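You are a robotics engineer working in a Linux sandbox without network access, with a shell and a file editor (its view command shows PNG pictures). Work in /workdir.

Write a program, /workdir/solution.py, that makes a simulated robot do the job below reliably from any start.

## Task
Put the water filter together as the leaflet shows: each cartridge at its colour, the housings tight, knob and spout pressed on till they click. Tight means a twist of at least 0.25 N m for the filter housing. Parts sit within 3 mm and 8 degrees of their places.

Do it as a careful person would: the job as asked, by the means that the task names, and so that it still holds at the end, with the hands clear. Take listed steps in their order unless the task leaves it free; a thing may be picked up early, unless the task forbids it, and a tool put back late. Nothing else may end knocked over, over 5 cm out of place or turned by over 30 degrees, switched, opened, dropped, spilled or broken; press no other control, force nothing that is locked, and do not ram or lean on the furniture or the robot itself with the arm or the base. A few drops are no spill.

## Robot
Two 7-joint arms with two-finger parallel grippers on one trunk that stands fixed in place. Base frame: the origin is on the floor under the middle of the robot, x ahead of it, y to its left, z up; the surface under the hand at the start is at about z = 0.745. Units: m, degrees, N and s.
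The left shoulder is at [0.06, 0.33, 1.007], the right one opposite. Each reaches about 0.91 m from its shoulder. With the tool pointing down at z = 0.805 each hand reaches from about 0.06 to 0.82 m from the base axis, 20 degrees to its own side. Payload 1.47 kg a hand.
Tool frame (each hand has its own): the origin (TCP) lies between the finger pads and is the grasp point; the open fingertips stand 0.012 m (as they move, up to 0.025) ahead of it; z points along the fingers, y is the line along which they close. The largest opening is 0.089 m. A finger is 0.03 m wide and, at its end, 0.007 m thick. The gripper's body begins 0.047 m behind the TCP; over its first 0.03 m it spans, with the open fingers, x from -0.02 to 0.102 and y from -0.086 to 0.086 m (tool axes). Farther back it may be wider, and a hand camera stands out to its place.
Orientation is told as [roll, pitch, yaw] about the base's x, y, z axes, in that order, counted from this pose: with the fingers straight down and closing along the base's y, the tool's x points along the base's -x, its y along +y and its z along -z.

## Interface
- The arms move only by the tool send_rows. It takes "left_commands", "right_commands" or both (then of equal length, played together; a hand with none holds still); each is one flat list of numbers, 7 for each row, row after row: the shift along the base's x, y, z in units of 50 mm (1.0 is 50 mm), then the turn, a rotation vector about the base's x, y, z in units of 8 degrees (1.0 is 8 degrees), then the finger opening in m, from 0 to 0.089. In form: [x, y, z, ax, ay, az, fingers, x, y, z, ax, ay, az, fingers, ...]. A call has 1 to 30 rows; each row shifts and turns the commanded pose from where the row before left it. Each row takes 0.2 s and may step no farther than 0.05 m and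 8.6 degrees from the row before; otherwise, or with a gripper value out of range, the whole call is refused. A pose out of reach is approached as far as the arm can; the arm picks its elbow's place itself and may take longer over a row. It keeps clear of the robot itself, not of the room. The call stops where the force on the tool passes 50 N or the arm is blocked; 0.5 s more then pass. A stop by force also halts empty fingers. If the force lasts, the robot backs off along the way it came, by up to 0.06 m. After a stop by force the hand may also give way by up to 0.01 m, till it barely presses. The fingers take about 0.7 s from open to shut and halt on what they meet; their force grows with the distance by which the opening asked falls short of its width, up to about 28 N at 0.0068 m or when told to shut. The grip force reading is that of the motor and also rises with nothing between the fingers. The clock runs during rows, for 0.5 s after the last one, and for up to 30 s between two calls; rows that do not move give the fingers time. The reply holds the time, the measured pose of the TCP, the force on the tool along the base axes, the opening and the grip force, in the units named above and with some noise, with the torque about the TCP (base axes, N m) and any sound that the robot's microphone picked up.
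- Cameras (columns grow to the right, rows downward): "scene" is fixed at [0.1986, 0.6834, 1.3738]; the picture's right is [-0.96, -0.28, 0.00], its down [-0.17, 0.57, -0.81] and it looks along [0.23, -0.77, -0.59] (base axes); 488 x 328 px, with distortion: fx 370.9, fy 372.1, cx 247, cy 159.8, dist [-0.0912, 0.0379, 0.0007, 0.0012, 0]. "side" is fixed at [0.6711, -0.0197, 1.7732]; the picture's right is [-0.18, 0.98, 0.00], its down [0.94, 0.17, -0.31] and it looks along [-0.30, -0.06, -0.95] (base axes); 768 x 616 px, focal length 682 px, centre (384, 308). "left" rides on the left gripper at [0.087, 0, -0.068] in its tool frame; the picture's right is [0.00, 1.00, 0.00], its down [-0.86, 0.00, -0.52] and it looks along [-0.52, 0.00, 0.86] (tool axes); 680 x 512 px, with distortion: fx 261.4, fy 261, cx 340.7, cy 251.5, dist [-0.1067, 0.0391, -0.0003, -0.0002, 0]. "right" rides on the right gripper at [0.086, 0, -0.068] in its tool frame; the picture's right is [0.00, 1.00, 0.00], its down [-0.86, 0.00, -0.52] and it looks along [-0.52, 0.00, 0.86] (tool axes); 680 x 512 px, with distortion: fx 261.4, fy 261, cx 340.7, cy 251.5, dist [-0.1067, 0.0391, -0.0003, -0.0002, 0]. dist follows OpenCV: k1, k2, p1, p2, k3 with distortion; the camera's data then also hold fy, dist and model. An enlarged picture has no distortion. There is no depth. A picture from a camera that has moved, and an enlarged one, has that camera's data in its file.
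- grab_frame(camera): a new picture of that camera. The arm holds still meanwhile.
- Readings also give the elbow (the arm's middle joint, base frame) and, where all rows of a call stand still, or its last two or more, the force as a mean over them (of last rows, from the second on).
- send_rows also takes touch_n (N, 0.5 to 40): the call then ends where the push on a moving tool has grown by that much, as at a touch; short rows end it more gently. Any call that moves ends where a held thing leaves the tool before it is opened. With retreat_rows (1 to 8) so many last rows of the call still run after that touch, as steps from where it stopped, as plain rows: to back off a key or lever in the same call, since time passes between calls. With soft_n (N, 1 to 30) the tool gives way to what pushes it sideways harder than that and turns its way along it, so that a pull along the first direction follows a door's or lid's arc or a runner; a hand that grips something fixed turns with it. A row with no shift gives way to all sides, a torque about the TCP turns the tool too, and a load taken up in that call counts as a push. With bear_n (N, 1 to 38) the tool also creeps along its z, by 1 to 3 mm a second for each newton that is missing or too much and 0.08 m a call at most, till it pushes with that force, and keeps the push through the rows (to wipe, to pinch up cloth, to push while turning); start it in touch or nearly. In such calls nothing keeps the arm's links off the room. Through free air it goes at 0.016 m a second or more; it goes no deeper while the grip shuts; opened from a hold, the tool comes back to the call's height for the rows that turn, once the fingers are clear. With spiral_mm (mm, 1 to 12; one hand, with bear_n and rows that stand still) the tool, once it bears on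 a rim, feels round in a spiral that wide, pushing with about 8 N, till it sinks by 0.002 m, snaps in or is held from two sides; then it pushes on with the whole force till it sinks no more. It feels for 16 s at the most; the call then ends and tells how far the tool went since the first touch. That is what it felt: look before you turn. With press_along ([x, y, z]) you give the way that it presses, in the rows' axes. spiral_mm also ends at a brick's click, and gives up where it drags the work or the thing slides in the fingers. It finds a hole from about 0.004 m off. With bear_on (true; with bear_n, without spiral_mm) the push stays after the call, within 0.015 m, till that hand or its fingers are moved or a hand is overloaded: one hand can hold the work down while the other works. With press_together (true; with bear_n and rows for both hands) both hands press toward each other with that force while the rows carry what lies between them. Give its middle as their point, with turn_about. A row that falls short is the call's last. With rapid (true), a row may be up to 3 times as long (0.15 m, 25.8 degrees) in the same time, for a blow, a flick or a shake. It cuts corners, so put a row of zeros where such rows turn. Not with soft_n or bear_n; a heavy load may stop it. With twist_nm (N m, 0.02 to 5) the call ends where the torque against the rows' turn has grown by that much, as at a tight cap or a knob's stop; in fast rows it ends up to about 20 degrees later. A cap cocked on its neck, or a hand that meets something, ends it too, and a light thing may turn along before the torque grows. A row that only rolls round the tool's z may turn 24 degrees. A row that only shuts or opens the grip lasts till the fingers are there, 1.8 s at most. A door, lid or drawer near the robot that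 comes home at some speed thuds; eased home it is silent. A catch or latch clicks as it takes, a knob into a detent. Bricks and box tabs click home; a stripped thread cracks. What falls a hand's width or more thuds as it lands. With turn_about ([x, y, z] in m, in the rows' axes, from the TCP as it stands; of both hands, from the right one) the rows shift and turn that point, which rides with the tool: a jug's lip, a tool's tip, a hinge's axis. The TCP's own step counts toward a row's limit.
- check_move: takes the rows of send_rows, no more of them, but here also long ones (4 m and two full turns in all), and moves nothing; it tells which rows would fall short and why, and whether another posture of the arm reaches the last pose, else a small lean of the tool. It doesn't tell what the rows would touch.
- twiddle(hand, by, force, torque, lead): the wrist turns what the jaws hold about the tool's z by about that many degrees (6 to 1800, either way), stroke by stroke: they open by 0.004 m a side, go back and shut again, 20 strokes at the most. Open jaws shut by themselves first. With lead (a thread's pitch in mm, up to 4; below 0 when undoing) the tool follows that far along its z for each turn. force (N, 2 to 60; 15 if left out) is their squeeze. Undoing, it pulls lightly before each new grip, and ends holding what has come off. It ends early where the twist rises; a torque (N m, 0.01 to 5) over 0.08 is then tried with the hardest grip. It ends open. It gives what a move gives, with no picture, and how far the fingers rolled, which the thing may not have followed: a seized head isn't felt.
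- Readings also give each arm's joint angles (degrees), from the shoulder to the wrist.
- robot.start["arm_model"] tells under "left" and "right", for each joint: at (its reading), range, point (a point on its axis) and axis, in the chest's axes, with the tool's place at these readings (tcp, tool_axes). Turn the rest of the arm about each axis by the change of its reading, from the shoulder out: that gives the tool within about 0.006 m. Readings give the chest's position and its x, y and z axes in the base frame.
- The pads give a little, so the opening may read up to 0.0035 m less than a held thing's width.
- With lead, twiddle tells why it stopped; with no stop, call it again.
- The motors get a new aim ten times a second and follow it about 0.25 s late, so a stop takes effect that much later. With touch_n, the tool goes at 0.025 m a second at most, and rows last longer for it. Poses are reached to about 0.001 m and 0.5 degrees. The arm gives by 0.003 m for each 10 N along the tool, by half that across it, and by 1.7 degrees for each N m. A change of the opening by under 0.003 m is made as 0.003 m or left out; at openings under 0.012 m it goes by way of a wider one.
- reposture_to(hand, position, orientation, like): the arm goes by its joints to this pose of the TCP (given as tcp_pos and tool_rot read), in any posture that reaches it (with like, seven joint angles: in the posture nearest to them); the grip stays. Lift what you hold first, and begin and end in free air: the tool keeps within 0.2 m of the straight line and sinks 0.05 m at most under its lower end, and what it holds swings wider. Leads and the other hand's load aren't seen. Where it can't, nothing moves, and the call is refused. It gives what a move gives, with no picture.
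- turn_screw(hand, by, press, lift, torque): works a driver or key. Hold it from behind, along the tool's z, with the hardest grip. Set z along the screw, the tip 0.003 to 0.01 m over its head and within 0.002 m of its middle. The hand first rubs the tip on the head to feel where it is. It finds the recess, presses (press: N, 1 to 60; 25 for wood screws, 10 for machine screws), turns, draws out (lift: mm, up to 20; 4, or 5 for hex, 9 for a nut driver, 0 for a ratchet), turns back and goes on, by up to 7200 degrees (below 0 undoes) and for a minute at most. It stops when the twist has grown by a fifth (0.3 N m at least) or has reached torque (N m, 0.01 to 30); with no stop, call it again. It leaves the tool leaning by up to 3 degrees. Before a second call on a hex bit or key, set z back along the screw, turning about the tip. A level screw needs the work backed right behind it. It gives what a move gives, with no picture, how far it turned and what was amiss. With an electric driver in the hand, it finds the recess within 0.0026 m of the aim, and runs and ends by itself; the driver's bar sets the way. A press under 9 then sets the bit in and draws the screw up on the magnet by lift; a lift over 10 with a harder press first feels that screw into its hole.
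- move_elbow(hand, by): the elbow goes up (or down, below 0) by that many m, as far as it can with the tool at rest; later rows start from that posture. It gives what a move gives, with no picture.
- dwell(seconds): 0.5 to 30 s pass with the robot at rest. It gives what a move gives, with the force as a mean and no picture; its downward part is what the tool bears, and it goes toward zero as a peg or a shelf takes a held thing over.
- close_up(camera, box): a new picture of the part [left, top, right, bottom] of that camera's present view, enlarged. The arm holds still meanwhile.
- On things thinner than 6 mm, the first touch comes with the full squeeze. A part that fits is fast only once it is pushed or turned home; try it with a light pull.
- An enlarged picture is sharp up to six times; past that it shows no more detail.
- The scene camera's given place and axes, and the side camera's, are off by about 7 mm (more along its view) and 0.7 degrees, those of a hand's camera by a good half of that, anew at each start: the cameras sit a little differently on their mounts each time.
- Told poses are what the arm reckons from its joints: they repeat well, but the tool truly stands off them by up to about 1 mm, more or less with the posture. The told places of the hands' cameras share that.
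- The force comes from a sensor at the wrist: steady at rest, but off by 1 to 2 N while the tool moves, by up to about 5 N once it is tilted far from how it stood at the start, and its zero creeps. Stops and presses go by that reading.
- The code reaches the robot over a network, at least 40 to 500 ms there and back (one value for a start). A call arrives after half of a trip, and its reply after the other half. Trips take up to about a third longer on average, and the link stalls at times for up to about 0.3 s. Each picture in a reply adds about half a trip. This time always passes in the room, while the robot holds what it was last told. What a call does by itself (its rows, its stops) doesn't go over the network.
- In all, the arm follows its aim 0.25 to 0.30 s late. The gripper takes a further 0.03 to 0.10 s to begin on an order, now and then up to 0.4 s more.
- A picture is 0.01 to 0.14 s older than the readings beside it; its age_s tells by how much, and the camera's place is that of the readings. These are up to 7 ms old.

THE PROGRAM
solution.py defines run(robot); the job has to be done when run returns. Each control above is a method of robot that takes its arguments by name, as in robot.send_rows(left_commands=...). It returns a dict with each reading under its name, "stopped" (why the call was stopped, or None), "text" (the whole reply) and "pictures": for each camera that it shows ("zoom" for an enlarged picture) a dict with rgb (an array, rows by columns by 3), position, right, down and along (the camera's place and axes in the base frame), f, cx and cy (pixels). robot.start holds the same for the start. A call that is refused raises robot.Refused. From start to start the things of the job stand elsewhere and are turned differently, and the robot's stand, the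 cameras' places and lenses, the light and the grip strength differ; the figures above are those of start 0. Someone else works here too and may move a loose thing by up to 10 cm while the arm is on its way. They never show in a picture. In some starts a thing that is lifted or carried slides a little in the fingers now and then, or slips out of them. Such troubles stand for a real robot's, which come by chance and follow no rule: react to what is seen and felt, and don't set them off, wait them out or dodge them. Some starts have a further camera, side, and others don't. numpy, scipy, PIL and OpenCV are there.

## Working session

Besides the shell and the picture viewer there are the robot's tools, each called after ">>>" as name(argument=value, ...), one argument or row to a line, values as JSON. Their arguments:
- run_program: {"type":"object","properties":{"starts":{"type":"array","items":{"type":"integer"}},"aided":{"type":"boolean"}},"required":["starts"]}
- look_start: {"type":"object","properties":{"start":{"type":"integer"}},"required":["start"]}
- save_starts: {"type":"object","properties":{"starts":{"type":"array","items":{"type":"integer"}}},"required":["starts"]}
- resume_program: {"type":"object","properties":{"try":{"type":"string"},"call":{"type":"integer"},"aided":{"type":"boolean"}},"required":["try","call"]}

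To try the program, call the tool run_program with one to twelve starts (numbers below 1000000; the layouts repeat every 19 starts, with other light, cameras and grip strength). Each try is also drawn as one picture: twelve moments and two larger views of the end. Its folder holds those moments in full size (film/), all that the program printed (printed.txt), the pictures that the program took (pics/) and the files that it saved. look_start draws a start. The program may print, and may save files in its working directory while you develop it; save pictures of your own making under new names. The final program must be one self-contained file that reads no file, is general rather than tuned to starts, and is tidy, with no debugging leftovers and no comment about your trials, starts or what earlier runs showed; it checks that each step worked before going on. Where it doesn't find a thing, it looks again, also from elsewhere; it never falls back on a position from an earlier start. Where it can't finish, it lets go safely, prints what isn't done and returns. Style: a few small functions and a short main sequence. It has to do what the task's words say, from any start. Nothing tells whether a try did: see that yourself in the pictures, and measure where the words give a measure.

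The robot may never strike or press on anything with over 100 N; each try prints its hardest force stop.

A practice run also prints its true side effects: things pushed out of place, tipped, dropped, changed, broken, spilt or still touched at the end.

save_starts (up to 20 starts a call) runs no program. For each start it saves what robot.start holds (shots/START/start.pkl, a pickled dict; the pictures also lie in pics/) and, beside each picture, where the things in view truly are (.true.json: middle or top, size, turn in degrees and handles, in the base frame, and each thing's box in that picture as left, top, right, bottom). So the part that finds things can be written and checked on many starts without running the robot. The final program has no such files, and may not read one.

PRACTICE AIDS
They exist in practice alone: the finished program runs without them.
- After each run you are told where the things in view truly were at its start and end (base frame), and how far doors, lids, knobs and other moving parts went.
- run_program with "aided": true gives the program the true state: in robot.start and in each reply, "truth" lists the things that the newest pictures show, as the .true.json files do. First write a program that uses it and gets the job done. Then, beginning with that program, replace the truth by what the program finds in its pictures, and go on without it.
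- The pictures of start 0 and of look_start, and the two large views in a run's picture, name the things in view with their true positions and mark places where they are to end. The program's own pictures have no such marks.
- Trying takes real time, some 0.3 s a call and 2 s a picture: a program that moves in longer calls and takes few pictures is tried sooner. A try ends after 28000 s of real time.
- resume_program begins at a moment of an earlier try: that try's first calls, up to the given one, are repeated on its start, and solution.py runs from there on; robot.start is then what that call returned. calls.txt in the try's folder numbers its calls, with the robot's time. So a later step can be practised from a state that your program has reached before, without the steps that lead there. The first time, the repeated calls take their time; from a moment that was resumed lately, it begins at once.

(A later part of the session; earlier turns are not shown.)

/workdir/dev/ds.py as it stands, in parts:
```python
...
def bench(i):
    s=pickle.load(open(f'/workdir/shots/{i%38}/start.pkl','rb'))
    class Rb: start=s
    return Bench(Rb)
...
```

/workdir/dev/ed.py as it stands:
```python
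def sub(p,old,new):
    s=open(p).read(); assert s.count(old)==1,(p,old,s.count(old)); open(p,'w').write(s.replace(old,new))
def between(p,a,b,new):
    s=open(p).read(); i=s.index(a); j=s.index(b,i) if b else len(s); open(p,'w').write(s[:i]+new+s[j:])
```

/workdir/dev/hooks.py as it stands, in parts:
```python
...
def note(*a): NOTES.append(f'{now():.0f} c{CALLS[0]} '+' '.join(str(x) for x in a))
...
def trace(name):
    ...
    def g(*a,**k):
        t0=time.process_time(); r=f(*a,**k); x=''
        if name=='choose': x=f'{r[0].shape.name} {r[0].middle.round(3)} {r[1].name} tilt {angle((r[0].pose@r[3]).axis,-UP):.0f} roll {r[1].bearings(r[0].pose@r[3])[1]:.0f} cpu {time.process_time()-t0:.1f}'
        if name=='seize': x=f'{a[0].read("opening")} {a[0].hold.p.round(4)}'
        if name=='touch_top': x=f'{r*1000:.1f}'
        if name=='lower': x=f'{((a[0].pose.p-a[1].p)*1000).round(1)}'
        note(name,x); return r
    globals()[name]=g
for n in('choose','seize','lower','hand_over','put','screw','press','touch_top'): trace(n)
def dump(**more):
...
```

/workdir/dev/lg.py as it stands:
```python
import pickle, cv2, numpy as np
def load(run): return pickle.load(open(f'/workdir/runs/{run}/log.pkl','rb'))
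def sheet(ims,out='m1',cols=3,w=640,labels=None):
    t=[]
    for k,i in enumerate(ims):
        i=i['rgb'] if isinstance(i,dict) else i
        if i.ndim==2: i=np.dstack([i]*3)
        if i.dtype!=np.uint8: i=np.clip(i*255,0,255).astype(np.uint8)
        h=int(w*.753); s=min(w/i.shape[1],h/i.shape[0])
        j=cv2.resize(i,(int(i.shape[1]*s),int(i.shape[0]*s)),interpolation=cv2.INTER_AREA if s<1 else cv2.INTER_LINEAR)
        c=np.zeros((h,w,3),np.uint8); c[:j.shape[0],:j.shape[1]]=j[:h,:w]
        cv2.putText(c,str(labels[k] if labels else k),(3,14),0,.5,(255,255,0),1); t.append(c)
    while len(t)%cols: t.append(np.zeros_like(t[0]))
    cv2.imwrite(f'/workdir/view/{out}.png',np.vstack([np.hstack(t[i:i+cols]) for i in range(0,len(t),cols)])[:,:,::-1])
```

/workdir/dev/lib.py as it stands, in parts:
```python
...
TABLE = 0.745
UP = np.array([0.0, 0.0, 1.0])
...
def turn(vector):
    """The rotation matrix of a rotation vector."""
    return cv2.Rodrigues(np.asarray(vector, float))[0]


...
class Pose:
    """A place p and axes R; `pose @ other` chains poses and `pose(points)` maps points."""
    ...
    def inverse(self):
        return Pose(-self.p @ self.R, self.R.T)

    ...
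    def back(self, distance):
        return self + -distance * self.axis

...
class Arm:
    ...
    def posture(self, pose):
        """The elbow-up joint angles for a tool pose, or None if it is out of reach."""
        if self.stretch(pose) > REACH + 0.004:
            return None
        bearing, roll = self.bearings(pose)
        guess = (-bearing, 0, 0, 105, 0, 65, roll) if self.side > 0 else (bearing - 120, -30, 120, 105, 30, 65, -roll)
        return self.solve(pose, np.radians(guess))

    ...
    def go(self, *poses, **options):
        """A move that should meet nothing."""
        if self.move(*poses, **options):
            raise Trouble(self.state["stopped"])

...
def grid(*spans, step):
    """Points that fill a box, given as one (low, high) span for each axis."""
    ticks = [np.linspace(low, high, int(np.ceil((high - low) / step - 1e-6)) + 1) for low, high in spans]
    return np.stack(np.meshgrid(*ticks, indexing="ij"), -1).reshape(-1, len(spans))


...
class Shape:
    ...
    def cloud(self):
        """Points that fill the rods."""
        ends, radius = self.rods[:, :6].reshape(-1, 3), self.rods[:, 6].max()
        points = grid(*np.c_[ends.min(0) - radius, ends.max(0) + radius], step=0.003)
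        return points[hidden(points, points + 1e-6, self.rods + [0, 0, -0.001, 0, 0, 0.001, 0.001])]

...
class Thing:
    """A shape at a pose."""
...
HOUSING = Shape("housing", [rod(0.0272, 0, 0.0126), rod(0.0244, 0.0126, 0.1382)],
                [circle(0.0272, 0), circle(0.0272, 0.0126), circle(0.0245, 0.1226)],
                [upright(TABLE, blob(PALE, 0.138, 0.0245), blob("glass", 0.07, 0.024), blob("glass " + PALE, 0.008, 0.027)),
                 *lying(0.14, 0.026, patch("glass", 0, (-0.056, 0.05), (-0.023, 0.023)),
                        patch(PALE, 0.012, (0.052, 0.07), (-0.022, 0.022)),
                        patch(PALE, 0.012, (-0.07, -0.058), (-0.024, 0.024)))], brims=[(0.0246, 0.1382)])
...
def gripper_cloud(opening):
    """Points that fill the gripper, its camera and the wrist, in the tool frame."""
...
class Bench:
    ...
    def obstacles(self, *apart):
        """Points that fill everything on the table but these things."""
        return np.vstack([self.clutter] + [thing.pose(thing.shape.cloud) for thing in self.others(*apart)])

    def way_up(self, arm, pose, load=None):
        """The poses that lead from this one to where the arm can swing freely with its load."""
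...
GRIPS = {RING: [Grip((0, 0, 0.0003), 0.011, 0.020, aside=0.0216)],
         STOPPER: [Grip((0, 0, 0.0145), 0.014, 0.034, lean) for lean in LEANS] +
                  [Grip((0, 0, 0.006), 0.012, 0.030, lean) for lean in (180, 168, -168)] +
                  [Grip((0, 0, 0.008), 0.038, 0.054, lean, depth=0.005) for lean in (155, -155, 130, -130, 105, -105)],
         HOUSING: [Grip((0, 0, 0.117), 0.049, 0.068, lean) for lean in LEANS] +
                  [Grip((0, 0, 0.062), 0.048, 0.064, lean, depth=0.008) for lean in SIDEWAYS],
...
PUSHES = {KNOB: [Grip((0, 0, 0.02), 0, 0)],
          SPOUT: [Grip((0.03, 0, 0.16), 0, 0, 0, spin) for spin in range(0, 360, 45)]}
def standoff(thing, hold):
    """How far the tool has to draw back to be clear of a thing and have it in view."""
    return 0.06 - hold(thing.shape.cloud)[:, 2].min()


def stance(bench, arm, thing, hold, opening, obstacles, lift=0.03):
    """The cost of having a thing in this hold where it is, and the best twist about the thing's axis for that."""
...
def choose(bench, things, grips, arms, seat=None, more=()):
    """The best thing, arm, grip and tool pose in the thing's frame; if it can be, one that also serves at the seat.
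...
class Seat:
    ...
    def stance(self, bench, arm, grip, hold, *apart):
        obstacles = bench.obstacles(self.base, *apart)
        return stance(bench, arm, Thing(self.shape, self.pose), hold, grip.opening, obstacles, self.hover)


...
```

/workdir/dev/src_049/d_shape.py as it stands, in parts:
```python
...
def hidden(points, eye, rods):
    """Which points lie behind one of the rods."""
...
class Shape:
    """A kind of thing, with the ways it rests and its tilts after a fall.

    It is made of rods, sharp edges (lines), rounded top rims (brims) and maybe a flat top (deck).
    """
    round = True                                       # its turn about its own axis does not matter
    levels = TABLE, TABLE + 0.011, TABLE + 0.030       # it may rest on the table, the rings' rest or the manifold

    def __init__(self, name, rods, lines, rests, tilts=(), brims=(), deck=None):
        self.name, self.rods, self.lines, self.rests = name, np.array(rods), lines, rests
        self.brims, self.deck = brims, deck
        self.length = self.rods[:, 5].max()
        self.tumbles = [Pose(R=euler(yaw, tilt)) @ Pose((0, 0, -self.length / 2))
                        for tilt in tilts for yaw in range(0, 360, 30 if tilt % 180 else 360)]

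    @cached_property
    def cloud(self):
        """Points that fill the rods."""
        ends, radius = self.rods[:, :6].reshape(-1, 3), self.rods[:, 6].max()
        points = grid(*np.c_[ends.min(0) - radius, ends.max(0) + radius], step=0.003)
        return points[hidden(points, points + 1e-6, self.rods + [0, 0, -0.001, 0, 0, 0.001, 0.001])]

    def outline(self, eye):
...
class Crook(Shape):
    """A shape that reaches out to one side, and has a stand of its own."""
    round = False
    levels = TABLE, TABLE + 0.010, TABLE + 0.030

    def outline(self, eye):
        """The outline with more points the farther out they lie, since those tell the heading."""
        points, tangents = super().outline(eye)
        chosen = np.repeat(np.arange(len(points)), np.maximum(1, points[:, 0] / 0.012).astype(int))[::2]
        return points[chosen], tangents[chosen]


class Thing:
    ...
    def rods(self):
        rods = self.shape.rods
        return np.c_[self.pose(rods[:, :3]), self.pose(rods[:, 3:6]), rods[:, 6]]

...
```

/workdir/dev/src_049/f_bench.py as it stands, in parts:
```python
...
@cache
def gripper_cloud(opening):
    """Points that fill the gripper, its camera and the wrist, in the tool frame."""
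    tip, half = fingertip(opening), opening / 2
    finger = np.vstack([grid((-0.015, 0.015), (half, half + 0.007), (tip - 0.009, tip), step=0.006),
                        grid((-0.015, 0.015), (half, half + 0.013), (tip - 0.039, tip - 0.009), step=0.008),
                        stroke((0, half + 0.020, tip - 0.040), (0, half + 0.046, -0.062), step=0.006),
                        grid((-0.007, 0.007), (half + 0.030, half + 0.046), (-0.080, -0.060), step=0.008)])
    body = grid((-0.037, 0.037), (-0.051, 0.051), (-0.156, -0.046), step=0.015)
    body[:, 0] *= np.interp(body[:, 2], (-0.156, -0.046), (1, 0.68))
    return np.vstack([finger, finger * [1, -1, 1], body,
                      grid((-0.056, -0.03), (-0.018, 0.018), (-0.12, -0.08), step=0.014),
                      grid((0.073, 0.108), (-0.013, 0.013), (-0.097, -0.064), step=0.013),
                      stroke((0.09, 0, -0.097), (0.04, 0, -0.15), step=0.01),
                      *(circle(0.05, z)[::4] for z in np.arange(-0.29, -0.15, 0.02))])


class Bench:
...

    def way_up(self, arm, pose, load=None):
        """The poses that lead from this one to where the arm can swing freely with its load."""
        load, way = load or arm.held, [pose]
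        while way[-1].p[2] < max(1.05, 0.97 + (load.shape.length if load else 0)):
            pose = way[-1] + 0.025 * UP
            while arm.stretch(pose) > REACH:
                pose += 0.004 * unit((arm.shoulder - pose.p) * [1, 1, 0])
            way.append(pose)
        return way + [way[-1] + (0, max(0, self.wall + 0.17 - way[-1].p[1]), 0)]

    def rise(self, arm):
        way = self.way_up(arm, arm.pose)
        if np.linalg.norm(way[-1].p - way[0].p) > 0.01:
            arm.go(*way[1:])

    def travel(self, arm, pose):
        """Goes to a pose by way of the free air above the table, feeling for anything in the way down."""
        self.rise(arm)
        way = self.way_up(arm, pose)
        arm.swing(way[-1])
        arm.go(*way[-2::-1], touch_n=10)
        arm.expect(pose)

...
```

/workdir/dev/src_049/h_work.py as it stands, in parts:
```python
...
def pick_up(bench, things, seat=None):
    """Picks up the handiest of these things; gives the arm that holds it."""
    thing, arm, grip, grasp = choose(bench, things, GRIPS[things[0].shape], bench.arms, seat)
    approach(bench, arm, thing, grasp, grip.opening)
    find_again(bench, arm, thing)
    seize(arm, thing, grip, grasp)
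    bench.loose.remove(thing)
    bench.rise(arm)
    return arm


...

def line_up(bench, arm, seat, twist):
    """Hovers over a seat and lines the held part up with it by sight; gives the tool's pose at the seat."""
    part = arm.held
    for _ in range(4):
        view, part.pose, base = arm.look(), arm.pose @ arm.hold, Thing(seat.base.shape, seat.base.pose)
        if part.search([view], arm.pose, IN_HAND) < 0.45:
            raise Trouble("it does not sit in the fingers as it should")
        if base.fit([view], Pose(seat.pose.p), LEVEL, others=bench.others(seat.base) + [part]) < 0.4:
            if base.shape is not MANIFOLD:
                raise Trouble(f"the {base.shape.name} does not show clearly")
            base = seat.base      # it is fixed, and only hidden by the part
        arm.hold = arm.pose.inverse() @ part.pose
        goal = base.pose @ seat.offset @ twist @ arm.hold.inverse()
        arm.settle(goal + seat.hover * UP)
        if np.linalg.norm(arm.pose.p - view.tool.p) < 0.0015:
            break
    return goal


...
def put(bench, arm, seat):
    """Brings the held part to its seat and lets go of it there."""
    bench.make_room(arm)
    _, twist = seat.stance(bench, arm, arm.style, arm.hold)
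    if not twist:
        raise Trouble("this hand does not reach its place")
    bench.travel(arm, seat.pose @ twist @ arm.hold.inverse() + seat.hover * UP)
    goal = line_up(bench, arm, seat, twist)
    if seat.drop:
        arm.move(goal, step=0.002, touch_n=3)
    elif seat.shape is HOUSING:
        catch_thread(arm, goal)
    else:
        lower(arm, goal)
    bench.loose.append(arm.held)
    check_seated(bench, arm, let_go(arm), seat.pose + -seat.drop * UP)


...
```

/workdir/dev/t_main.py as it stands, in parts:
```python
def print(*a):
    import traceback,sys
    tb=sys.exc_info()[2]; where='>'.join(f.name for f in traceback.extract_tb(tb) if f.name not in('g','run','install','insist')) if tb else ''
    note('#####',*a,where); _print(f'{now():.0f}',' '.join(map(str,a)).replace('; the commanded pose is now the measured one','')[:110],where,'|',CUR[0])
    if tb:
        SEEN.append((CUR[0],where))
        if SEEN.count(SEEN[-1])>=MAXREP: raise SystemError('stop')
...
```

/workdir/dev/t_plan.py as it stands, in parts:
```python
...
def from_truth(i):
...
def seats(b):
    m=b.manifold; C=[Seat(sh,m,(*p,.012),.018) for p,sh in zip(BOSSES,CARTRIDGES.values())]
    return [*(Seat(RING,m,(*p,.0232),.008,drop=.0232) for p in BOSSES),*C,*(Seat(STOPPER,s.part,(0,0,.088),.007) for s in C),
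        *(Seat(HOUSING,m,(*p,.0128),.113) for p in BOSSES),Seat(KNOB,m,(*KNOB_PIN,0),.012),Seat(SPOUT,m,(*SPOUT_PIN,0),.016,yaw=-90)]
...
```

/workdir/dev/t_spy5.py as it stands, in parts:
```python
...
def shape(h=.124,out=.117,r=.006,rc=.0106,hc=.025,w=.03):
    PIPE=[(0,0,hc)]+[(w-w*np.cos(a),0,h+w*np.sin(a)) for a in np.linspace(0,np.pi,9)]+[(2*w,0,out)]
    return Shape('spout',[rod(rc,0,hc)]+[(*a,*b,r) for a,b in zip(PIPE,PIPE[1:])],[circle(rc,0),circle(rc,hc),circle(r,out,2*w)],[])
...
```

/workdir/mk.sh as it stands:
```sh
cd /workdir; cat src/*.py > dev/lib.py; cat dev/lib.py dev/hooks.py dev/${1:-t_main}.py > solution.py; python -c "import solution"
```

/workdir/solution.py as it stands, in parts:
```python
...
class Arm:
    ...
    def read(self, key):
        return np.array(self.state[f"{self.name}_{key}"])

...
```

View /workdir/view/m1.png

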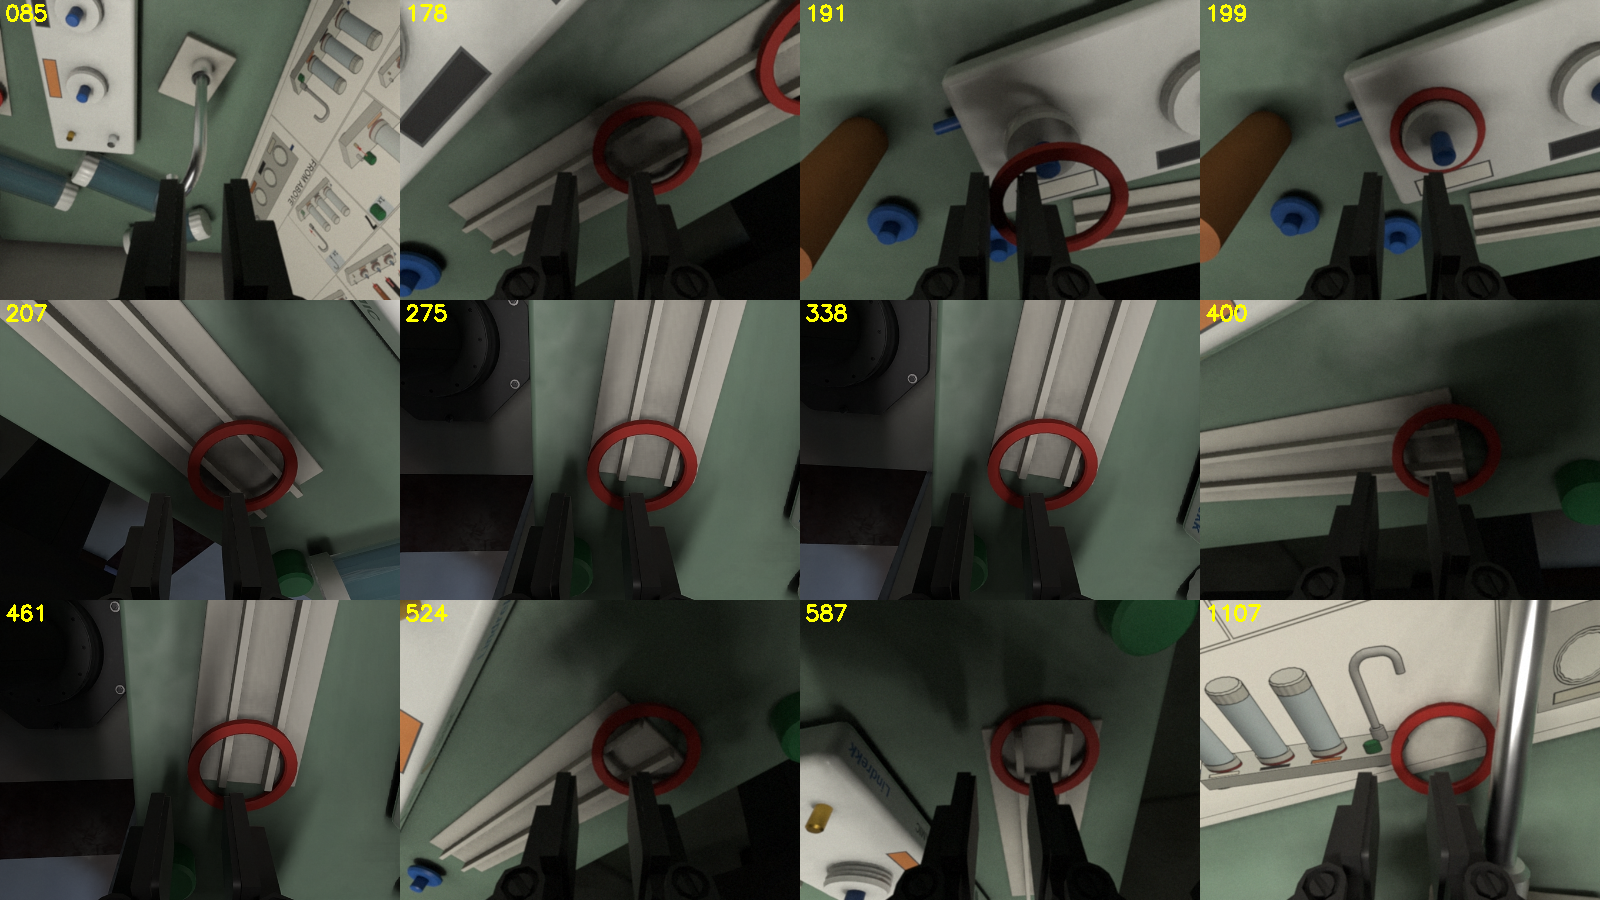

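```bash
cd /workdir; cat src/*.py > dev/lib.py; cd dev; cat ds.py | head -40; cat > t_gaps.py <<'E'
# smallest planned gaps in the normal plans
import sys,re,ds,t_plan
from ds import *
import lib
def gap_of(b,arm,thing,hold,opening,obstacles,twist):
    pose=thing.pose@twist@hold.inverse(); hand=gripper_cloud(opening); back=standoff(thing,hold)
    way,floor=b.way_up(arm,pose,thing),pose(hand)[:,2].min()
    points=np.vstack([place(hand) for place in (*way[:7:2],pose.back(back/2),pose.back(back))]+[(place@hold)(thing.shape.cloud[::9]) for place in way[1:] if np.linalg.norm((place.p-pose.p)[:2])>0.003])
    near=obstacles[(obstacles[:,2]>floor-0.001)]
    return min(.025,points[:,1].min()-b.wall,cKDTree(near).query(points,distance_upper_bound=0.03)[0].min())*1000
for i in map(int,sys.argv[1:]):
    b=t_plan.from_truth(i); o=f'{i}:'
    for s in t_plan.seats(b):
        C=[t for t in b.loose if t.shape is s.shape]
        if not C: b.fitted.append(s.part); continue
        t,a,g,G=choose(b,C,GRIPS[s.shape],b.arms,s); g1=gap_of(b,a,t,g.hold,g.opening,b.obstacles(t),G@g.hold); b.loose.remove(t); g2=99
        if g.from_top:
            tw=s.stance(b,a,g,g.hold)[1]; g2=gap_of(b,a,Thing(s.shape,s.pose),g.hold,g.opening,b.obstacles(s.base),tw) if tw else -1
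        s.part.pose=s.pose+-s.drop*UP; b.fitted.append(s.part); g3=99
        if s.shape in PUSHES or s.shape is HOUSING:
            t,a,g,G=choose(b,[s.part],PUSHES.get(s.shape,GRIPS[HOUSING][:1]),b.arms); g3=gap_of(b,a,t,g.hold,g.opening,b.obstacles(t),G@g.hold)
        if min(g1,g2,g3)<12: o+=f' {s.shape.name[:4]} {g1:.0f}/{g2:.0f}/{g3:.0f}'
    print(o,flush=True)
E
(python t_gaps.py 0 1 2 3 4 5 6 7 8 9 > /tmp/g1 2>&1 & python t_gaps.py 10 11 12 13 14 15 16 17 18 > /tmp/g2 2>&1; wait); cat /tmp/g1 /tmp/g2
```

```text
from lib import *
from lg import *
import json,glob
class FA:
    def __init__(s,p,R,w,name): s.pose=Pose(p,R); s.w=w; s.mount=CAMERA; s.doubt=.008; s.name=name
    def read(s,k): return s.w
def truth(i):
    T={}
    for j in (i%19,i%19+19):
        for f in glob.glob(f'/workdir/shots/{j}/pics/*.true.json'):
            for t in json.load(open(f))['things']: T[(t['name'],round(t['centre'][0],2),round(t['centre'][1],2))]=t
    return list(T.values())
def startviews(i):
    s=pickle.load(open(f'/workdir/shots/{i}/start.pkl','rb'))
    class Rb: start=s
    out=[]
    for n in('left','right'):
        v=View(Arm(Rb,n),s['pictures'][n]); v.rgb=s['pictures'][n]['rgb']; v.truth=json.load(open(f'/workdir/shots/{i}/pics/000_{n}.true.json'))['things']; out.append(v)
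    return out
def survey(run):
    out=[];arms={}
    for P in load(run):
        a=arms.setdefault(P['arm'],FA(P['p'],P['R'],P['opening'],P['arm'])); a.pose=Pose(P['p'],P['R']); a.w=P['opening']
        v=View(a,P); v.rgb=P['rgb']; v.truth=P.get('truth'); out.append(v)
    return out
def oldlog(run):
    out=[];arms={}
    for P in load(run):
        n=P['cam']; r=P['r']; a=arms.setdefault(n,FA((0,0,0),np.eye(3),0,n)); a.doubt=.003
        a.pose=Pose(r[n+'_tcp_pos'],tool_axes(*r[n+'_tool_rot'][::-1])); a.w=r[n+'_opening']
        v=View(a,P); v.rgb=P['rgb']; v.tag=P['tag']; v.truth=r.get('truth'); out.append(v)
    return out
def draw(v,things,reach=.001,others=()):
    im=v.rgb.copy()
    if np.median(im)<70: im=np.clip(im*(90/np.median(im)),0,255).astype(np.uint8)
    for t in things:
        m=t.match(v,reach,others)
        if not m: continue
        _,p,px,n,f=m[0]
        u=v.project(t.pose(p)); m=np.abs(((u-px)*n).sum(1))
0: knob 25/20/9
1: knob 25/20/9
2: knob 22/20/9
3: stop 2/25/99 knob 25/21/9
4: knob 20/20/10
5: knob 25/20/10
6: knob 7/20/9
7: knob 25/20/9
8: knob 25/17/9
9: knob 25/20/9
10: stop 9/25/99 knob 25/20/9
11: knob 25/20/10
12: knob 25/20/10
13: knob 25/20/9
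14: knob 14/20/9
15: knob 25/20/9
16: knob 25/20/10
17: hous 3/99/25 knob 25/20/9
18: knob 25/21/9
```

```bash
cd /workdir; python - <<'E'
import sys; sys.path.insert(0,'dev')
from ed import *
sub('src/d_shape.py','''    round = True                                       # its turn about its own axis does not matter
''','''    round = True                                       # its turn about its own axis does not matter
    berth = 0.0                                        # the extra room that the hands leave round it
''')
sub('src/d_shape.py','''        """Points that fill the rods."""
        ends, radius = self.rods[:, :6].reshape(-1, 3), self.rods[:, 6].max()
        points = grid(*np.c_[ends.min(0) - radius, ends.max(0) + radius], step=0.003)
        return points[hidden(points, points + 1e-6, self.rods + [0, 0, -0.001, 0, 0, 0.001, 0.001])]
''','''        """Points that fill the rods and their berth."""
        ends, radius = self.rods[:, :6].reshape(-1, 3), self.rods[:, 6].max() + self.berth
        points = grid(*np.c_[ends.min(0) - radius, ends.max(0) + radius], step=0.003)
        return points[hidden(points, points + 1e-6, self.rods + [0, 0, -0.001, 0, 0, 0.001, 0.001 + self.berth])]
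''')
sub('src/d_shape.py','''    """A shape that reaches out to one side, and has a stand of its own."""
    round = False
''','''    """A top-heavy shape that reaches out to one side, and has a stand of its own."""
    round, berth = False, 0.007
''')
sub('src/f_bench.py','''    def way_up(self, arm, pose, load=None):
''','''    def skyline(self, points):
        """How high things stand near each of these points; a part that is loose on the table may have been moved."""
        movable = [thing.pose(thing.shape.cloud) for thing in self.loose if thing.shape.round]
        return np.max([tops(self.obstacles(), 0.02, points)] + [tops(cloud, 0.11, points) for cloud in movable], 0)

    def way_up(self, arm, pose, load=None):
''')
sub('src/f_bench.py','''@cache
def gripper_cloud''','''def tops(cloud, reach, points):
    """The greatest height of a cloud within reach of each of these points, as seen from above."""
    cells, wanted = (tuple(np.clip(place[:, :2] / 0.005 + 250, 0, 499).astype(int).T) for place in (cloud, points))
    chart, size = np.full((500, 500), TABLE), 2 * round(reach / 0.005) + 1
    np.maximum.at(chart, cells, cloud[:, 2])
    return cv2.dilate(np.float32(chart), cv2.getStructuringElement(cv2.MORPH_ELLIPSE, (size, size)))[wanted]


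@cache
def gripper_cloud''')
sub('src/h_work.py','''    bench.loose.remove(thing)
    bench.rise(arm)
    return arm
''','''    bench.loose.remove(thing)
    return arm
''')
sub('src/h_work.py','''def line_up(bench, arm, seat, twist):
''','''def low_way(bench, arm, start, goal):
    """The two ends of a level way for the held part that just clears everything; None if there is no low one."""
    turning = Rotation.from_matrix(goal.R @ start.R.T).as_rotvec()
    way = [Pose((start.p + share * (goal.p - start.p)) * [1, 1, 0], turn(share * turning) @ start.R)
           for share in np.linspace(0, 1, 25)]
    load = np.vstack([gripper_cloud(arm.style.width), arm.hold(arm.held.shape.cloud[::9])])
    swept = np.vstack([pose(load) for pose in way])
    height = max(start.p[2], goal.p[2], np.max(bench.skyline(swept) + 0.015 - swept[:, 2]))
    postures = [arm.posture(pose + height * UP) for pose in way[::4]]
    if height > 1 or swept[:, 1].min() < bench.wall + 0.02 or any(joints is None for joints in postures):
        return None
    return (way[0] + height * UP, way[-1] + height * UP) if np.abs(np.diff(postures, axis=0)).max() < 0.8 else None


def carry(bench, arm, goal):
    """Takes the held part to a pose, and lifts it no higher than need be."""
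    if way := low_way(bench, arm, arm.pose, goal):
        arm.go(way[0])
        arm.go(way[1], goal, touch_n=10)
    if np.linalg.norm(goal.p - arm.pose.p) > 0.004:
        bench.travel(arm, goal)


def line_up(bench, arm, seat, twist):
''')
sub('src/h_work.py','''    bench.travel(arm, seat.pose @ twist @ arm.hold.inverse() + seat.hover * UP)
''','''    carry(bench, arm, seat.pose @ twist @ arm.hold.inverse() + seat.hover * UP)
''')
E
cat src/*.py > dev/lib.py; cd dev; cat > t_low.py <<'E'
import sys,time,t_plan
from ds import *
for i in map(int,sys.argv[1:]):
    b=t_plan.from_truth(i); o=f'{i}:'; cpu=0
    for s in t_plan.seats(b):
        C=[t for t in b.loose if t.shape is s.shape]
        if not C: b.fitted.append(s.part); continue
        try: t,a,g,G=choose(b,C,GRIPS[s.shape],b.arms,s)
        except Trouble: o+=' BLOCKED'; b.fitted.append(s.part); continue
        b.loose.remove(t)
        if g.from_top:
            a.held,a.hold,a.style=t,G.inverse(),g
            tw=s.stance(b,a,g,a.hold)[1]; goal=s.pose@tw@G+s.hover*UP; t0=time.time()
            w=low_way(b,a,t.pose@G,goal); cpu=max(cpu,time.time()-t0); a.held=None
            o+=f' {s.shape.name[:3]}'+(f'{w[0].p[2]*100:.0f}' if w else '--')
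        s.part.pose=s.pose+-s.drop*UP; b.fitted.append(s.part)
    print(o,f'cpu {cpu:.1f}',flush=True)
E
(python t_low.py 0 1 2 3 4 5 6 7 8 9 > /tmp/g1 2>&1 & python t_low.py 10 11 12 13 14 15 16 17 18 > /tmp/g2 2>&1; wait); cat /tmp/g1 /tmp/g2
```

```text
0: rin88 rin85 rin92 sed94 car98 cer98 sto94 sto95 sto94 hou-- hou-- kno85 spo93 cpu 0.2
1: rin88 rin88 rin88 sed94 car98 cer98 sto94 sto94 sto94 kno85 spo93 cpu 0.3
2: rin88 rin88 rin85 sed94 car98 cer98 sto94 sto95 sto94 kno85 spo94 cpu 0.3
3: rin88 rin85 rin85 sed94 car98 cer98 sto94 sto94 sto94 kno85 spo93 cpu 0.3
4: rin88 rin85 rin85 sed94 car99 cer98 sto94 sto95 sto94 hou-- kno85 spo93 cpu 0.3
5: rin88 rin88 rin92 sed94 car98 cer99 sto94 sto95 sto95 hou-- kno85 spo93 cpu 0.3
6: rin88 rin85 rin85 sed94 car98 cer98 sto94 sto95 sto95 hou-- kno90 spo95 cpu 0.3
7: rin88 rin88 rin92 sed94 car98 cer99 sto94 sto95 sto95 hou-- kno85 spo93 cpu 0.3
8: rin85 rin85 rin88 sed94 car98 cer98 sto94 sto95 sto94 kno89 spo-- cpu 0.3
9: rin88 rin85 rin85 sed94 car98 cer98 sto94 sto95 sto94 kno85 spo93 cpu 0.3
10: rin88 rin88 rin85 sed94 car98 cer98 sto94 sto95 sto95 kno85 spo93 cpu 0.2
11: rin88 rin85 rin85 sed94 car98 cer98 sto94 sto-- sto94 hou-- kno85 spo93 cpu 0.3
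12: rin88 rin85 rin85 sed94 car98 cer98 sto94 sto94 sto95 hou-- kno85 spo95 cpu 0.3
13: rin88 rin85 rin85 sed94 car98 cer98 sto94 sto95 sto95 kno85 spo95 cpu 0.3
14: rin88 rin88 rin85 sed94 car98 cer98 sto94 sto94 sto94 kno85 spo-- cpu 0.3
15: rin88 rin88 rin85 sed94 car98 cer98 sto94 sto94 sto94 hou-- kno85 spo93 cpu 0.3
16: rin88 rin85 rin85 sed94 car98 cer99 sto94 sto94 sto95 kno89 spo93 cpu 0.3
17: rin88 rin85 rin88 sed94 car98 cer98 sto94 sto94 sto94 kno85 spo93 cpu 0.3
18: rin88 rin85 rin85 sed94 car98 cer98 sto94 sto-- sto-- hou-- kno85 spo93 cpu 0.3
```

```bash
cd /workdir; python - <<'E'
import sys; sys.path.insert(0,'dev')
from ed import *
sub('dev/hooks.py',"""        note(name,x); return r
""","""        if name=='low_way': x=f'{r[0].p.round(3)} {r[1].p.round(3)} turn {np.degrees(Rotation.from_matrix(r[0].R@r[1].R.T).magnitude()):.0f} elbow {a[1].read("elbow")}' if r else 'none'
        if name=='carry': x=f'{((a[1].pose.p-a[2].p)*1000).round(1)} elbow {a[1].read("elbow")} F {a[1].read("wrist_force")} j {a[1].read("joint angles")}'
        note(name,x); return r
""")
sub('dev/hooks.py',"for n in('choose',","for n in('low_way','carry','catch_thread','choose',")
E
sh mk.sh; wc -l solution.py
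```

```text
1374 solution.py
```

>>> run_program(
  starts=[75,89,93,94],
)

```text
start 75: the program ran to its end; ended at 1623 s after 724 calls; force stops 0; side effects: none; picture: runs/051_start75/film.png
truly, at the start (base frame, m): seal ring middle [0.46, 0.167, 0.758], turned -3.0 degrees; sediment cartridge middle [0.761, 0.246, 0.792], turned -72.0 degrees; cartridge stopper middle [0.449, 0.384, 0.757], turned 98.0 degrees; seal ring middle [0.456, 0.081, 0.758], turned -3.0 degrees; carbon cartridge middle [0.655, 0.331, 0.792], turned 64.0 degrees; cartridge stopper middle [0.816, 0.371, 0.757], turned -77.0 degrees; seal ring middle [0.453, -0.006, 0.758], turned -3.0 degrees; ceramic cartridge middle [0.633, 0.256, 0.792], turned -156.0 degrees; cartridge stopper middle [0.707, 0.087, 0.757], turned -157.0 degrees; filter housing middle [0.644, -0.162, 0.815], turned -25.0 degrees; filter housing middle [0.616, -0.254, 0.771], turned -79.0 degrees; filter housing middle [0.482, -0.263, 0.771], turned 0.0 degrees; swan spout middle [0.678, -0.068, 0.835], turned -103.0 degrees; tap knob middle [0.427, -0.097, 0.755], turned 99.0 degrees; brown studded roller middle [0.465, 0.585, 0.76], turned -90.0 degrees; red studded roller middle [0.47, 0.66, 0.76], turned -90.0 degrees
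truly, at the end (base frame, m): seal ring middle [0.575, 0.171, 0.777], turned 13.0 degrees; sediment cartridge middle [0.575, 0.17, 0.834], turned -82.0 degrees; cartridge stopper middle [0.575, 0.17, 0.887], turned 68.0 degrees; seal ring middle [0.575, 0.085, 0.777], turned 5.0 degrees; carbon cartridge middle [0.575, 0.085, 0.834], turned 4.0 degrees; cartridge stopper middle [0.575, 0.0, 0.888], turned -109.0 degrees; seal ring middle [0.575, 0.001, 0.777], turned -161.0 degrees; ceramic cartridge middle [0.575, 0.0, 0.834], turned 164.0 degrees; cartridge stopper middle [0.576, 0.085, 0.887], turned -166.0 degrees; filter housing middle [0.575, 0.17, 0.85], turned -25.0 degrees; filter housing middle [0.575, 0.085, 0.85], turned 148.0 degrees; filter housing middle [0.575, 0.0, 0.85], turned 67.0 degrees; swan spout middle [0.599, -0.106, 0.854], turned -90.0 degrees; tap knob middle [0.549, -0.078, 0.785], turned -62.0 degrees; spout stand middle [0.68, -0.053, 0.759], turned -103.0 degrees; leaflet middle [0.874, -0.043, 0.878], turned -98.0 degrees
271 Trouble with the ring: stopped in row 1 (right hand): the held thing left the tool put>carry>go | ring-0.09
642 Trouble with the stopper: it is not where it was take>pick_up>find_again | stop-car

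start 89: the program ran to its end; ended at 1564 s after 672 calls; force stops 0; side effects: none; picture: runs/051_start89/film.png
truly, at the start (base frame, m): seal ring middle [0.414, 0.13, 0.758], turned -7.0 degrees; sediment cartridge middle [0.714, 0.266, 0.792], turned -13.0 degrees; cartridge stopper middle [0.675, 0.192, 0.757], turned 157.0 degrees; seal ring middle [0.403, 0.044, 0.758], turned -7.0 degrees; carbon cartridge middle [0.608, 0.348, 0.792], turned 112.0 degrees; cartridge stopper middle [0.478, 0.299, 0.757], turned -30.0 degrees; seal ring middle [0.392, -0.043, 0.758], turned -7.0 degrees; ceramic cartridge middle [0.548, 0.285, 0.792], turned -15.0 degrees; cartridge stopper middle [0.432, 0.229, 0.757], turned -124.0 degrees; filter housing middle [0.562, -0.174, 0.771], turned -118.0 degrees; filter housing middle [0.63, -0.295, 0.771], turned 123.0 degrees; filter housing middle [0.422, -0.181, 0.771], turned 63.0 degrees; swan spout middle [0.635, -0.004, 0.835], turned -110.0 degrees; tap knob middle [0.35, -0.133, 0.755], turned -153.0 degrees; seal rest middle [0.403, 0.044, 0.75], turned -97.0 degrees; spout stand middle [0.641, 0.011, 0.759], turned -110.0 degrees
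truly, at the end (base frame, m): seal ring middle [0.525, 0.17, 0.777], turned 1.0 degrees; sediment cartridge middle [0.525, 0.17, 0.834], turned -23.0 degrees; cartridge stopper middle [0.525, 0.17, 0.886], turned 138.0 degrees; seal ring middle [0.524, 0.085, 0.777], turned -16.0 degrees; carbon cartridge middle [0.525, 0.085, 0.834], turned 83.0 degrees; cartridge stopper middle [0.526, 0.084, 0.887], turned -54.0 degrees; seal ring middle [0.525, -0.001, 0.777], turned -8.0 degrees; ceramic cartridge middle [0.525, 0.0, 0.834], turned -45.0 degrees; cartridge stopper middle [0.526, -0.001, 0.888], turned -169.0 degrees; filter housing middle [0.525, 0.0, 0.85], turned 154.0 degrees; filter housing middle [0.525, 0.085, 0.85], turned 158.0 degrees; filter housing middle [0.525, 0.17, 0.85], turned -173.0 degrees; swan spout middle [0.551, -0.106, 0.854], turned -86.0 degrees; tap knob middle [0.499, -0.078, 0.785], turned 77.0 degrees; spout stand middle [0.641, 0.01, 0.759], turned -110.0 degrees; leaflet middle [0.832, -0.038, 0.878], turned -93.0 degrees
518 Trouble with the stopper: it is not where it was take>pick_up>find_again | stop-car

start 93: the program ran to its end; ended at 623 s after 297 calls; force stops 0; side effects: none; picture: runs/051_start93/film.png
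truly, at the start (base frame, m): seal ring middle [0.332, 0.021, 0.758], turned 5.0 degrees; sediment cartridge middle [0.426, 0.111, 0.792], turned 154.0 degrees; cartridge stopper middle [0.558, -0.135, 0.757], turned 156.0 degrees; seal ring middle [0.34, -0.066, 0.758], turned 5.0 degrees; carbon cartridge middle [0.523, 0.276, 0.792], turned -30.0 degrees; cartridge stopper middle [0.41, 0.192, 0.757], turned 128.0 degrees; seal ring middle [0.348, -0.153, 0.758], turned 5.0 degrees; ceramic cartridge middle [0.338, 0.111, 0.792], turned 156.0 degrees; cartridge stopper middle [0.563, 0.02, 0.757], turned 32.0 degrees; filter housing middle [0.666, -0.358, 0.771], turned 90.0 degrees; filter housing middle [0.502, -0.439, 0.771], turned 45.0 degrees; filter housing middle [0.435, -0.298, 0.771], turned -74.0 degrees; swan spout middle [0.55, -0.24, 0.835], turned -90.0 degrees; tap knob middle [0.327, -0.314, 0.755], turned 19.0 degrees; spout stand middle [0.55, -0.225, 0.759], turned -90.0 degrees; seal rest middle [0.34, -0.066, 0.75], turned -85.0 degrees
truly, at the end (base frame, m): seal ring middle [0.371, -0.236, 0.771], turned 71.0 degrees; sediment cartridge middle [0.426, 0.111, 0.792], turned 154.0 degrees; cartridge stopper middle [0.558, -0.135, 0.757], turned 156.0 degrees; seal ring middle [0.425, 0.02, 0.777], turned 3.0 degrees; carbon cartridge middle [0.523, 0.276, 0.792], turned -30.0 degrees; cartridge stopper middle [0.41, 0.192, 0.757], turned 128.0 degrees; seal ring middle [0.424, -0.065, 0.777], turned -27.0 degrees; ceramic cartridge middle [0.338, 0.111, 0.792], turned 156.0 degrees; cartridge stopper middle [0.563, 0.02, 0.757], turned 32.0 degrees; filter housing middle [0.666, -0.358, 0.771], turned 90.0 degrees; filter housing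 middle [0.502, -0.439, 0.771], turned 45.0 degrees; filter housing middle [0.435, -0.298, 0.771], turned -74.0 degrees; swan spout middle [0.55, -0.24, 0.835], turned -90.0 degrees; tap knob middle [0.327, -0.314, 0.755], turned 19.0 degrees; seal rest middle [0.34, -0.066, 0.75], turned -85.0 degrees; spout stand middle [0.55, -0.225, 0.759], turned -90.0 degrees
220 Trouble with the ring: stopped in row 10 (right hand): the held thing left the tool put>carry>go | ring+0.00
364 Trouble with the ring: it is not in sight take | ring-0.09
424 Trouble with the ring: it is not in sight take | ring-0.09
489 Trouble with the ring: it is not in sight take | ring-0.09
556 Trouble with the ring: it is not in sight take | ring-0.09
623 Trouble with the ring: it is not in sight take | ring-0.09

start 94: the program ran to its end; ended at 1404 s after 625 calls; force stops 0; side effects: none; picture: runs/051_start94/film.png
truly, at the start (base frame, m): seal ring middle [0.46, 0.167, 0.758], turned -3.0 degrees; sediment cartridge middle [0.761, 0.246, 0.792], turned -72.0 degrees; cartridge stopper middle [0.449, 0.384, 0.757], turned 98.0 degrees; seal ring middle [0.456, 0.081, 0.758], turned -3.0 degrees; carbon cartridge middle [0.655, 0.331, 0.792], turned 64.0 degrees; cartridge stopper middle [0.816, 0.371, 0.757], turned -77.0 degrees; seal ring middle [0.453, -0.006, 0.758], turned -3.0 degrees; ceramic cartridge middle [0.633, 0.256, 0.792], turned -156.0 degrees; cartridge stopper middle [0.707, 0.087, 0.757], turned -157.0 degrees; filter housing middle [0.644, -0.162, 0.815], turned -25.0 degrees; filter housing middle [0.616, -0.254, 0.771], turned -79.0 degrees; filter housing middle [0.482, -0.263, 0.771], turned 0.0 degrees; swan spout middle [0.678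, -0.068, 0.835], turned -103.0 degrees; tap knob middle [0.427, -0.097, 0.755], turned 99.0 degrees; seal rest middle [0.456, 0.081, 0.75], turned -93.0 degrees; spout stand middle [0.681, -0.053, 0.759], turned -103.0 degrees
truly, at the end (base frame, m): seal ring middle [0.575, 0.169, 0.777], turned 14.0 degrees; sediment cartridge middle [0.575, 0.17, 0.835], turned -82.0 degrees; cartridge stopper middle [0.576, 0.17, 0.887], turned 68.0 degrees; seal ring middle [0.576, 0.085, 0.777], turned 9.0 degrees; carbon cartridge middle [0.575, 0.085, 0.834], turned 5.0 degrees; cartridge stopper middle [0.576, 0.0, 0.886], turned -109.0 degrees; seal ring middle [0.575, 0.0, 0.777], turned -19.0 degrees; ceramic cartridge middle [0.575, 0.0, 0.834], turned 164.0 degrees; cartridge stopper middle [0.576, 0.085, 0.886], turned -166.0 degrees; filter housing middle [0.575, 0.17, 0.85], turned -26.0 degrees; filter housing middle [0.575, 0.085, 0.85], turned 145.0 degrees; filter housing middle [0.575, 0.0, 0.85], turned 70.0 degrees; swan spout middle [0.599, -0.106, 0.854], turned -91.0 degrees; tap knob middle [0.549, -0.078, 0.785], turned -61.0 degrees; spout stand middle [0.681, -0.052, 0.759], turned -103.0 degrees; leaflet middle [0.874, -0.043, 0.878], turned -98.0 degrees
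```

```bash
cd /workdir; grep -n "low_way\|carry\|#####\|stock" runs/051_start93/notes.txt | cut -c1-330 | head -20; cat dev/show.py; cat dev/n.sh; grep -h " carry " runs/051_start{75,89,94}/notes.txt | awk '{print $4,$5,$6,$7,$8,$9,$10,$11}' | head -50 | column -c 200
```

```text
10:124 c65 stock v0 [('rin', 0.332, 0.02, 0.758, 0), ('rin', 0.347, -0.153, 0.758, 0), ('rin', 0.34, -0.067, 0.758, 0), ('sto', 0.41, 0.192, 0.757, 0), ('sto', 0.564, 0.019, 0.757, 0), ('sto', 0.559, -0.136, 0.757, 0), ('hou', 0.665, -0.359, 0.771, 89), ('hou', 0.501, -0.439, 0.771, 89), ('hou', 0.436, -0.297, 0.771, 89), ('kno'
17:162 c76 low_way [ 0.322 -0.056  0.879] [0.409 0.033 0.879] turn 10 elbow [ 0.0651 -0.2311  1.2881]
18:171 c78 carry [-0.8  0.  -0.3] elbow [ 0.2121 -0.2998  1.261 ] F [ 0.2 -0.4  0.1] j [ -4.9  24.4  54.9 117.7 -26.1  50.7  14.4]
32:214 c104 low_way [0.312 0.013 0.879] [ 0.411 -0.049  0.879] turn 70 elbow [ 0.0291 -0.1761  1.2598]
34:220 c106 ##### Trouble with the ring: stopped in row 10 (right hand): the held thing left the tool; the commanded pose is now the measured one put>carry>go
39:320 c154 stock v21 [('sto', 0.411, 0.192, 0.757, 0), ('sto', 0.564, 0.019, 0.757, 0), ('sto', 0.559, -0.136, 0.757, 0), ('hou', 0.665, -0.359, 0.771, 89), ('hou', 0.501, -0.439, 0.771, 89), ('hou', 0.436, -0.298, 0.771, 89), ('kno', 0.327, -0.315, 0.754, 0), ('cer', 0.338, 0.11, 0.792, 0), ('car', 0.524, 0.276, 0.792, 0), ('s
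45:346 c165 low_way [ 0.328 -0.144  0.851] [ 0.411 -0.05   0.851] turn 24 elbow [ 0.0561 -0.2701  1.2979]
46:354 c167 carry [ 0.6 -0.  -0.4] elbow [ 0.0721 -0.212   1.2799] F [-0.9 -0.5  0. ] j [-71.2 -18.4 108.  129.8  24.1  47.  -19.1]
53:364 c176 ##### Trouble with the ring: it is not in sight take
56:424 c207 stock v36 [('sto', 0.41, 0.192, 0.757, 0), ('sto', 0.564, 0.019, 0.757, 0), ('sto', 0.559, -0.136, 0.757, 0), ('hou', 0.665, -0.359, 0.771, 89), ('hou', 0.501, -0.439, 0.771, 89), ('hou', 0.436, -0.298, 0.771, 89), ('kno', 0.327, -0.315, 0.754, 0), ('cer', 0.338, 0.11, 0.792, 0), ('car', 0.524, 0.276, 0.792, 0), ('se
57:424 c207 ##### Trouble with the ring: it is not in sight take
60:489 c237 stock v44 [('sto', 0.41, 0.192, 0.757, 0), ('sto', 0.564, 0.019, 0.757, 0), ('sto', 0.559, -0.136, 0.757, 0), ('hou', 0.501, -0.439, 0.771, 89), ('hou', 0.664, -0.359, 0.771, 89), ('hou', 0.436, -0.298, 0.771, 89), ('kno', 0.327, -0.315, 0.754, 0), ('cer', 0.338, 0.11, 0.792, 0), ('car', 0.524, 0.276, 0.792, 0), ('se
61:489 c237 ##### Trouble with the ring: it is not in sight take
64:556 c267 stock v52 [('sto', 0.41, 0.192, 0.757, 0), ('sto', 0.559, -0.136, 0.757, 0), ('sto', 0.564, 0.019, 0.757, 0), ('hou', 0.501, -0.439, 0.771, 89), ('hou', 0.664, -0.359, 0.771, 89), ('hou', 0.436, -0.297, 0.771, 89), ('kno', 0.327, -0.315, 0.754, 0), ('cer', 0.338, 0.11, 0.792, 0), ('car', 0.524, 0.276, 0.792, 0), ('se
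65:556 c267 ##### Trouble with the ring: it is not in sight take
68:623 c297 stock v60 [('sto', 0.411, 0.192, 0.757, 0), ('sto', 0.559, -0.136, 0.757, 0), ('sto', 0.564, 0.019, 0.757, 0), ('hou', 0.664, -0.359, 0.771, 89), ('hou', 0.501, -0.439, 0.771, 89), ('hou', 0.436, -0.298, 0.771, 89), ('kno', 0.327, -0.315, 0.754, 0), ('cer', 0.338, 0.11, 0.792, 0), ('car', 0.524, 0.276, 0.792, 0), ('s
69:623 c297 ##### Trouble with the ring: it is not in sight take
# show.py RUN:VIEW ...   draws the views with their fits
from ds import *
import sys
SHP={s.name:s for s in list(KIT)+[MANIFOLD]}
def getview(run,k,cache={}):
    if run not in cache: cache[run]=load(run)
    L=cache[run]; k%=len(L); P=L[k]; im=cv2.imdecode(P['jpg'],-1); P['rgb']=im if im.dtype==np.uint8 else im/256
    a=FA(P['p'],P['R'],P['opening'],P['arm']); a.mount=Pose(*P['mount']); a.doubt=.003
    if k<14: a.mount=Pose(*pickle.load(open(f'/workdir/runs/{run}/more.pkl','rb'))['mounts'][P['arm']])
    v=View(a,P); v.rgb=P['rgb']; v.log=P; v.index=k; return v
if __name__=='__main__':
    ims=[];lab=[];w=500
    for x in sys.argv[1:]:
        if ':' not in x: w=int(x); continue
        run,k=x.split(':'); run=run.replace('_','_start') if 'start' not in run else run; v=getview(run,int(k)); F=v.log['fits'][:4]
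        ims.append(draw(v,[Thing(SHP[f[0]],Pose(*f[2])) for f in F])); lab.append(f'{x} t{v.log["t"]:.0f} '+' '.join(f'{f[3]:.2f}' for f in F))
    sheet(ims,cols=min(3,len(ims)),w=w,labels=lab)
# n.sh RUN FROM TO  (time range)
awk -v a=$2 -v b=$3 '$1>=a && $1<=b' /workdir/runs/$1/notes.txt | grep -v "send_rows {'touch_n': 5}.*o 0.[0-9]*  *$" | sed -e 's/; the command.*//; s/stopped in row/row/; s/ (\(left\|right\) hand)//; s/the force on the tool changed by as much as was asked/TOUCH/; s/send_rows //; s/  */ /g' | cut -c1-${4:-170}bash: column: command not found
```

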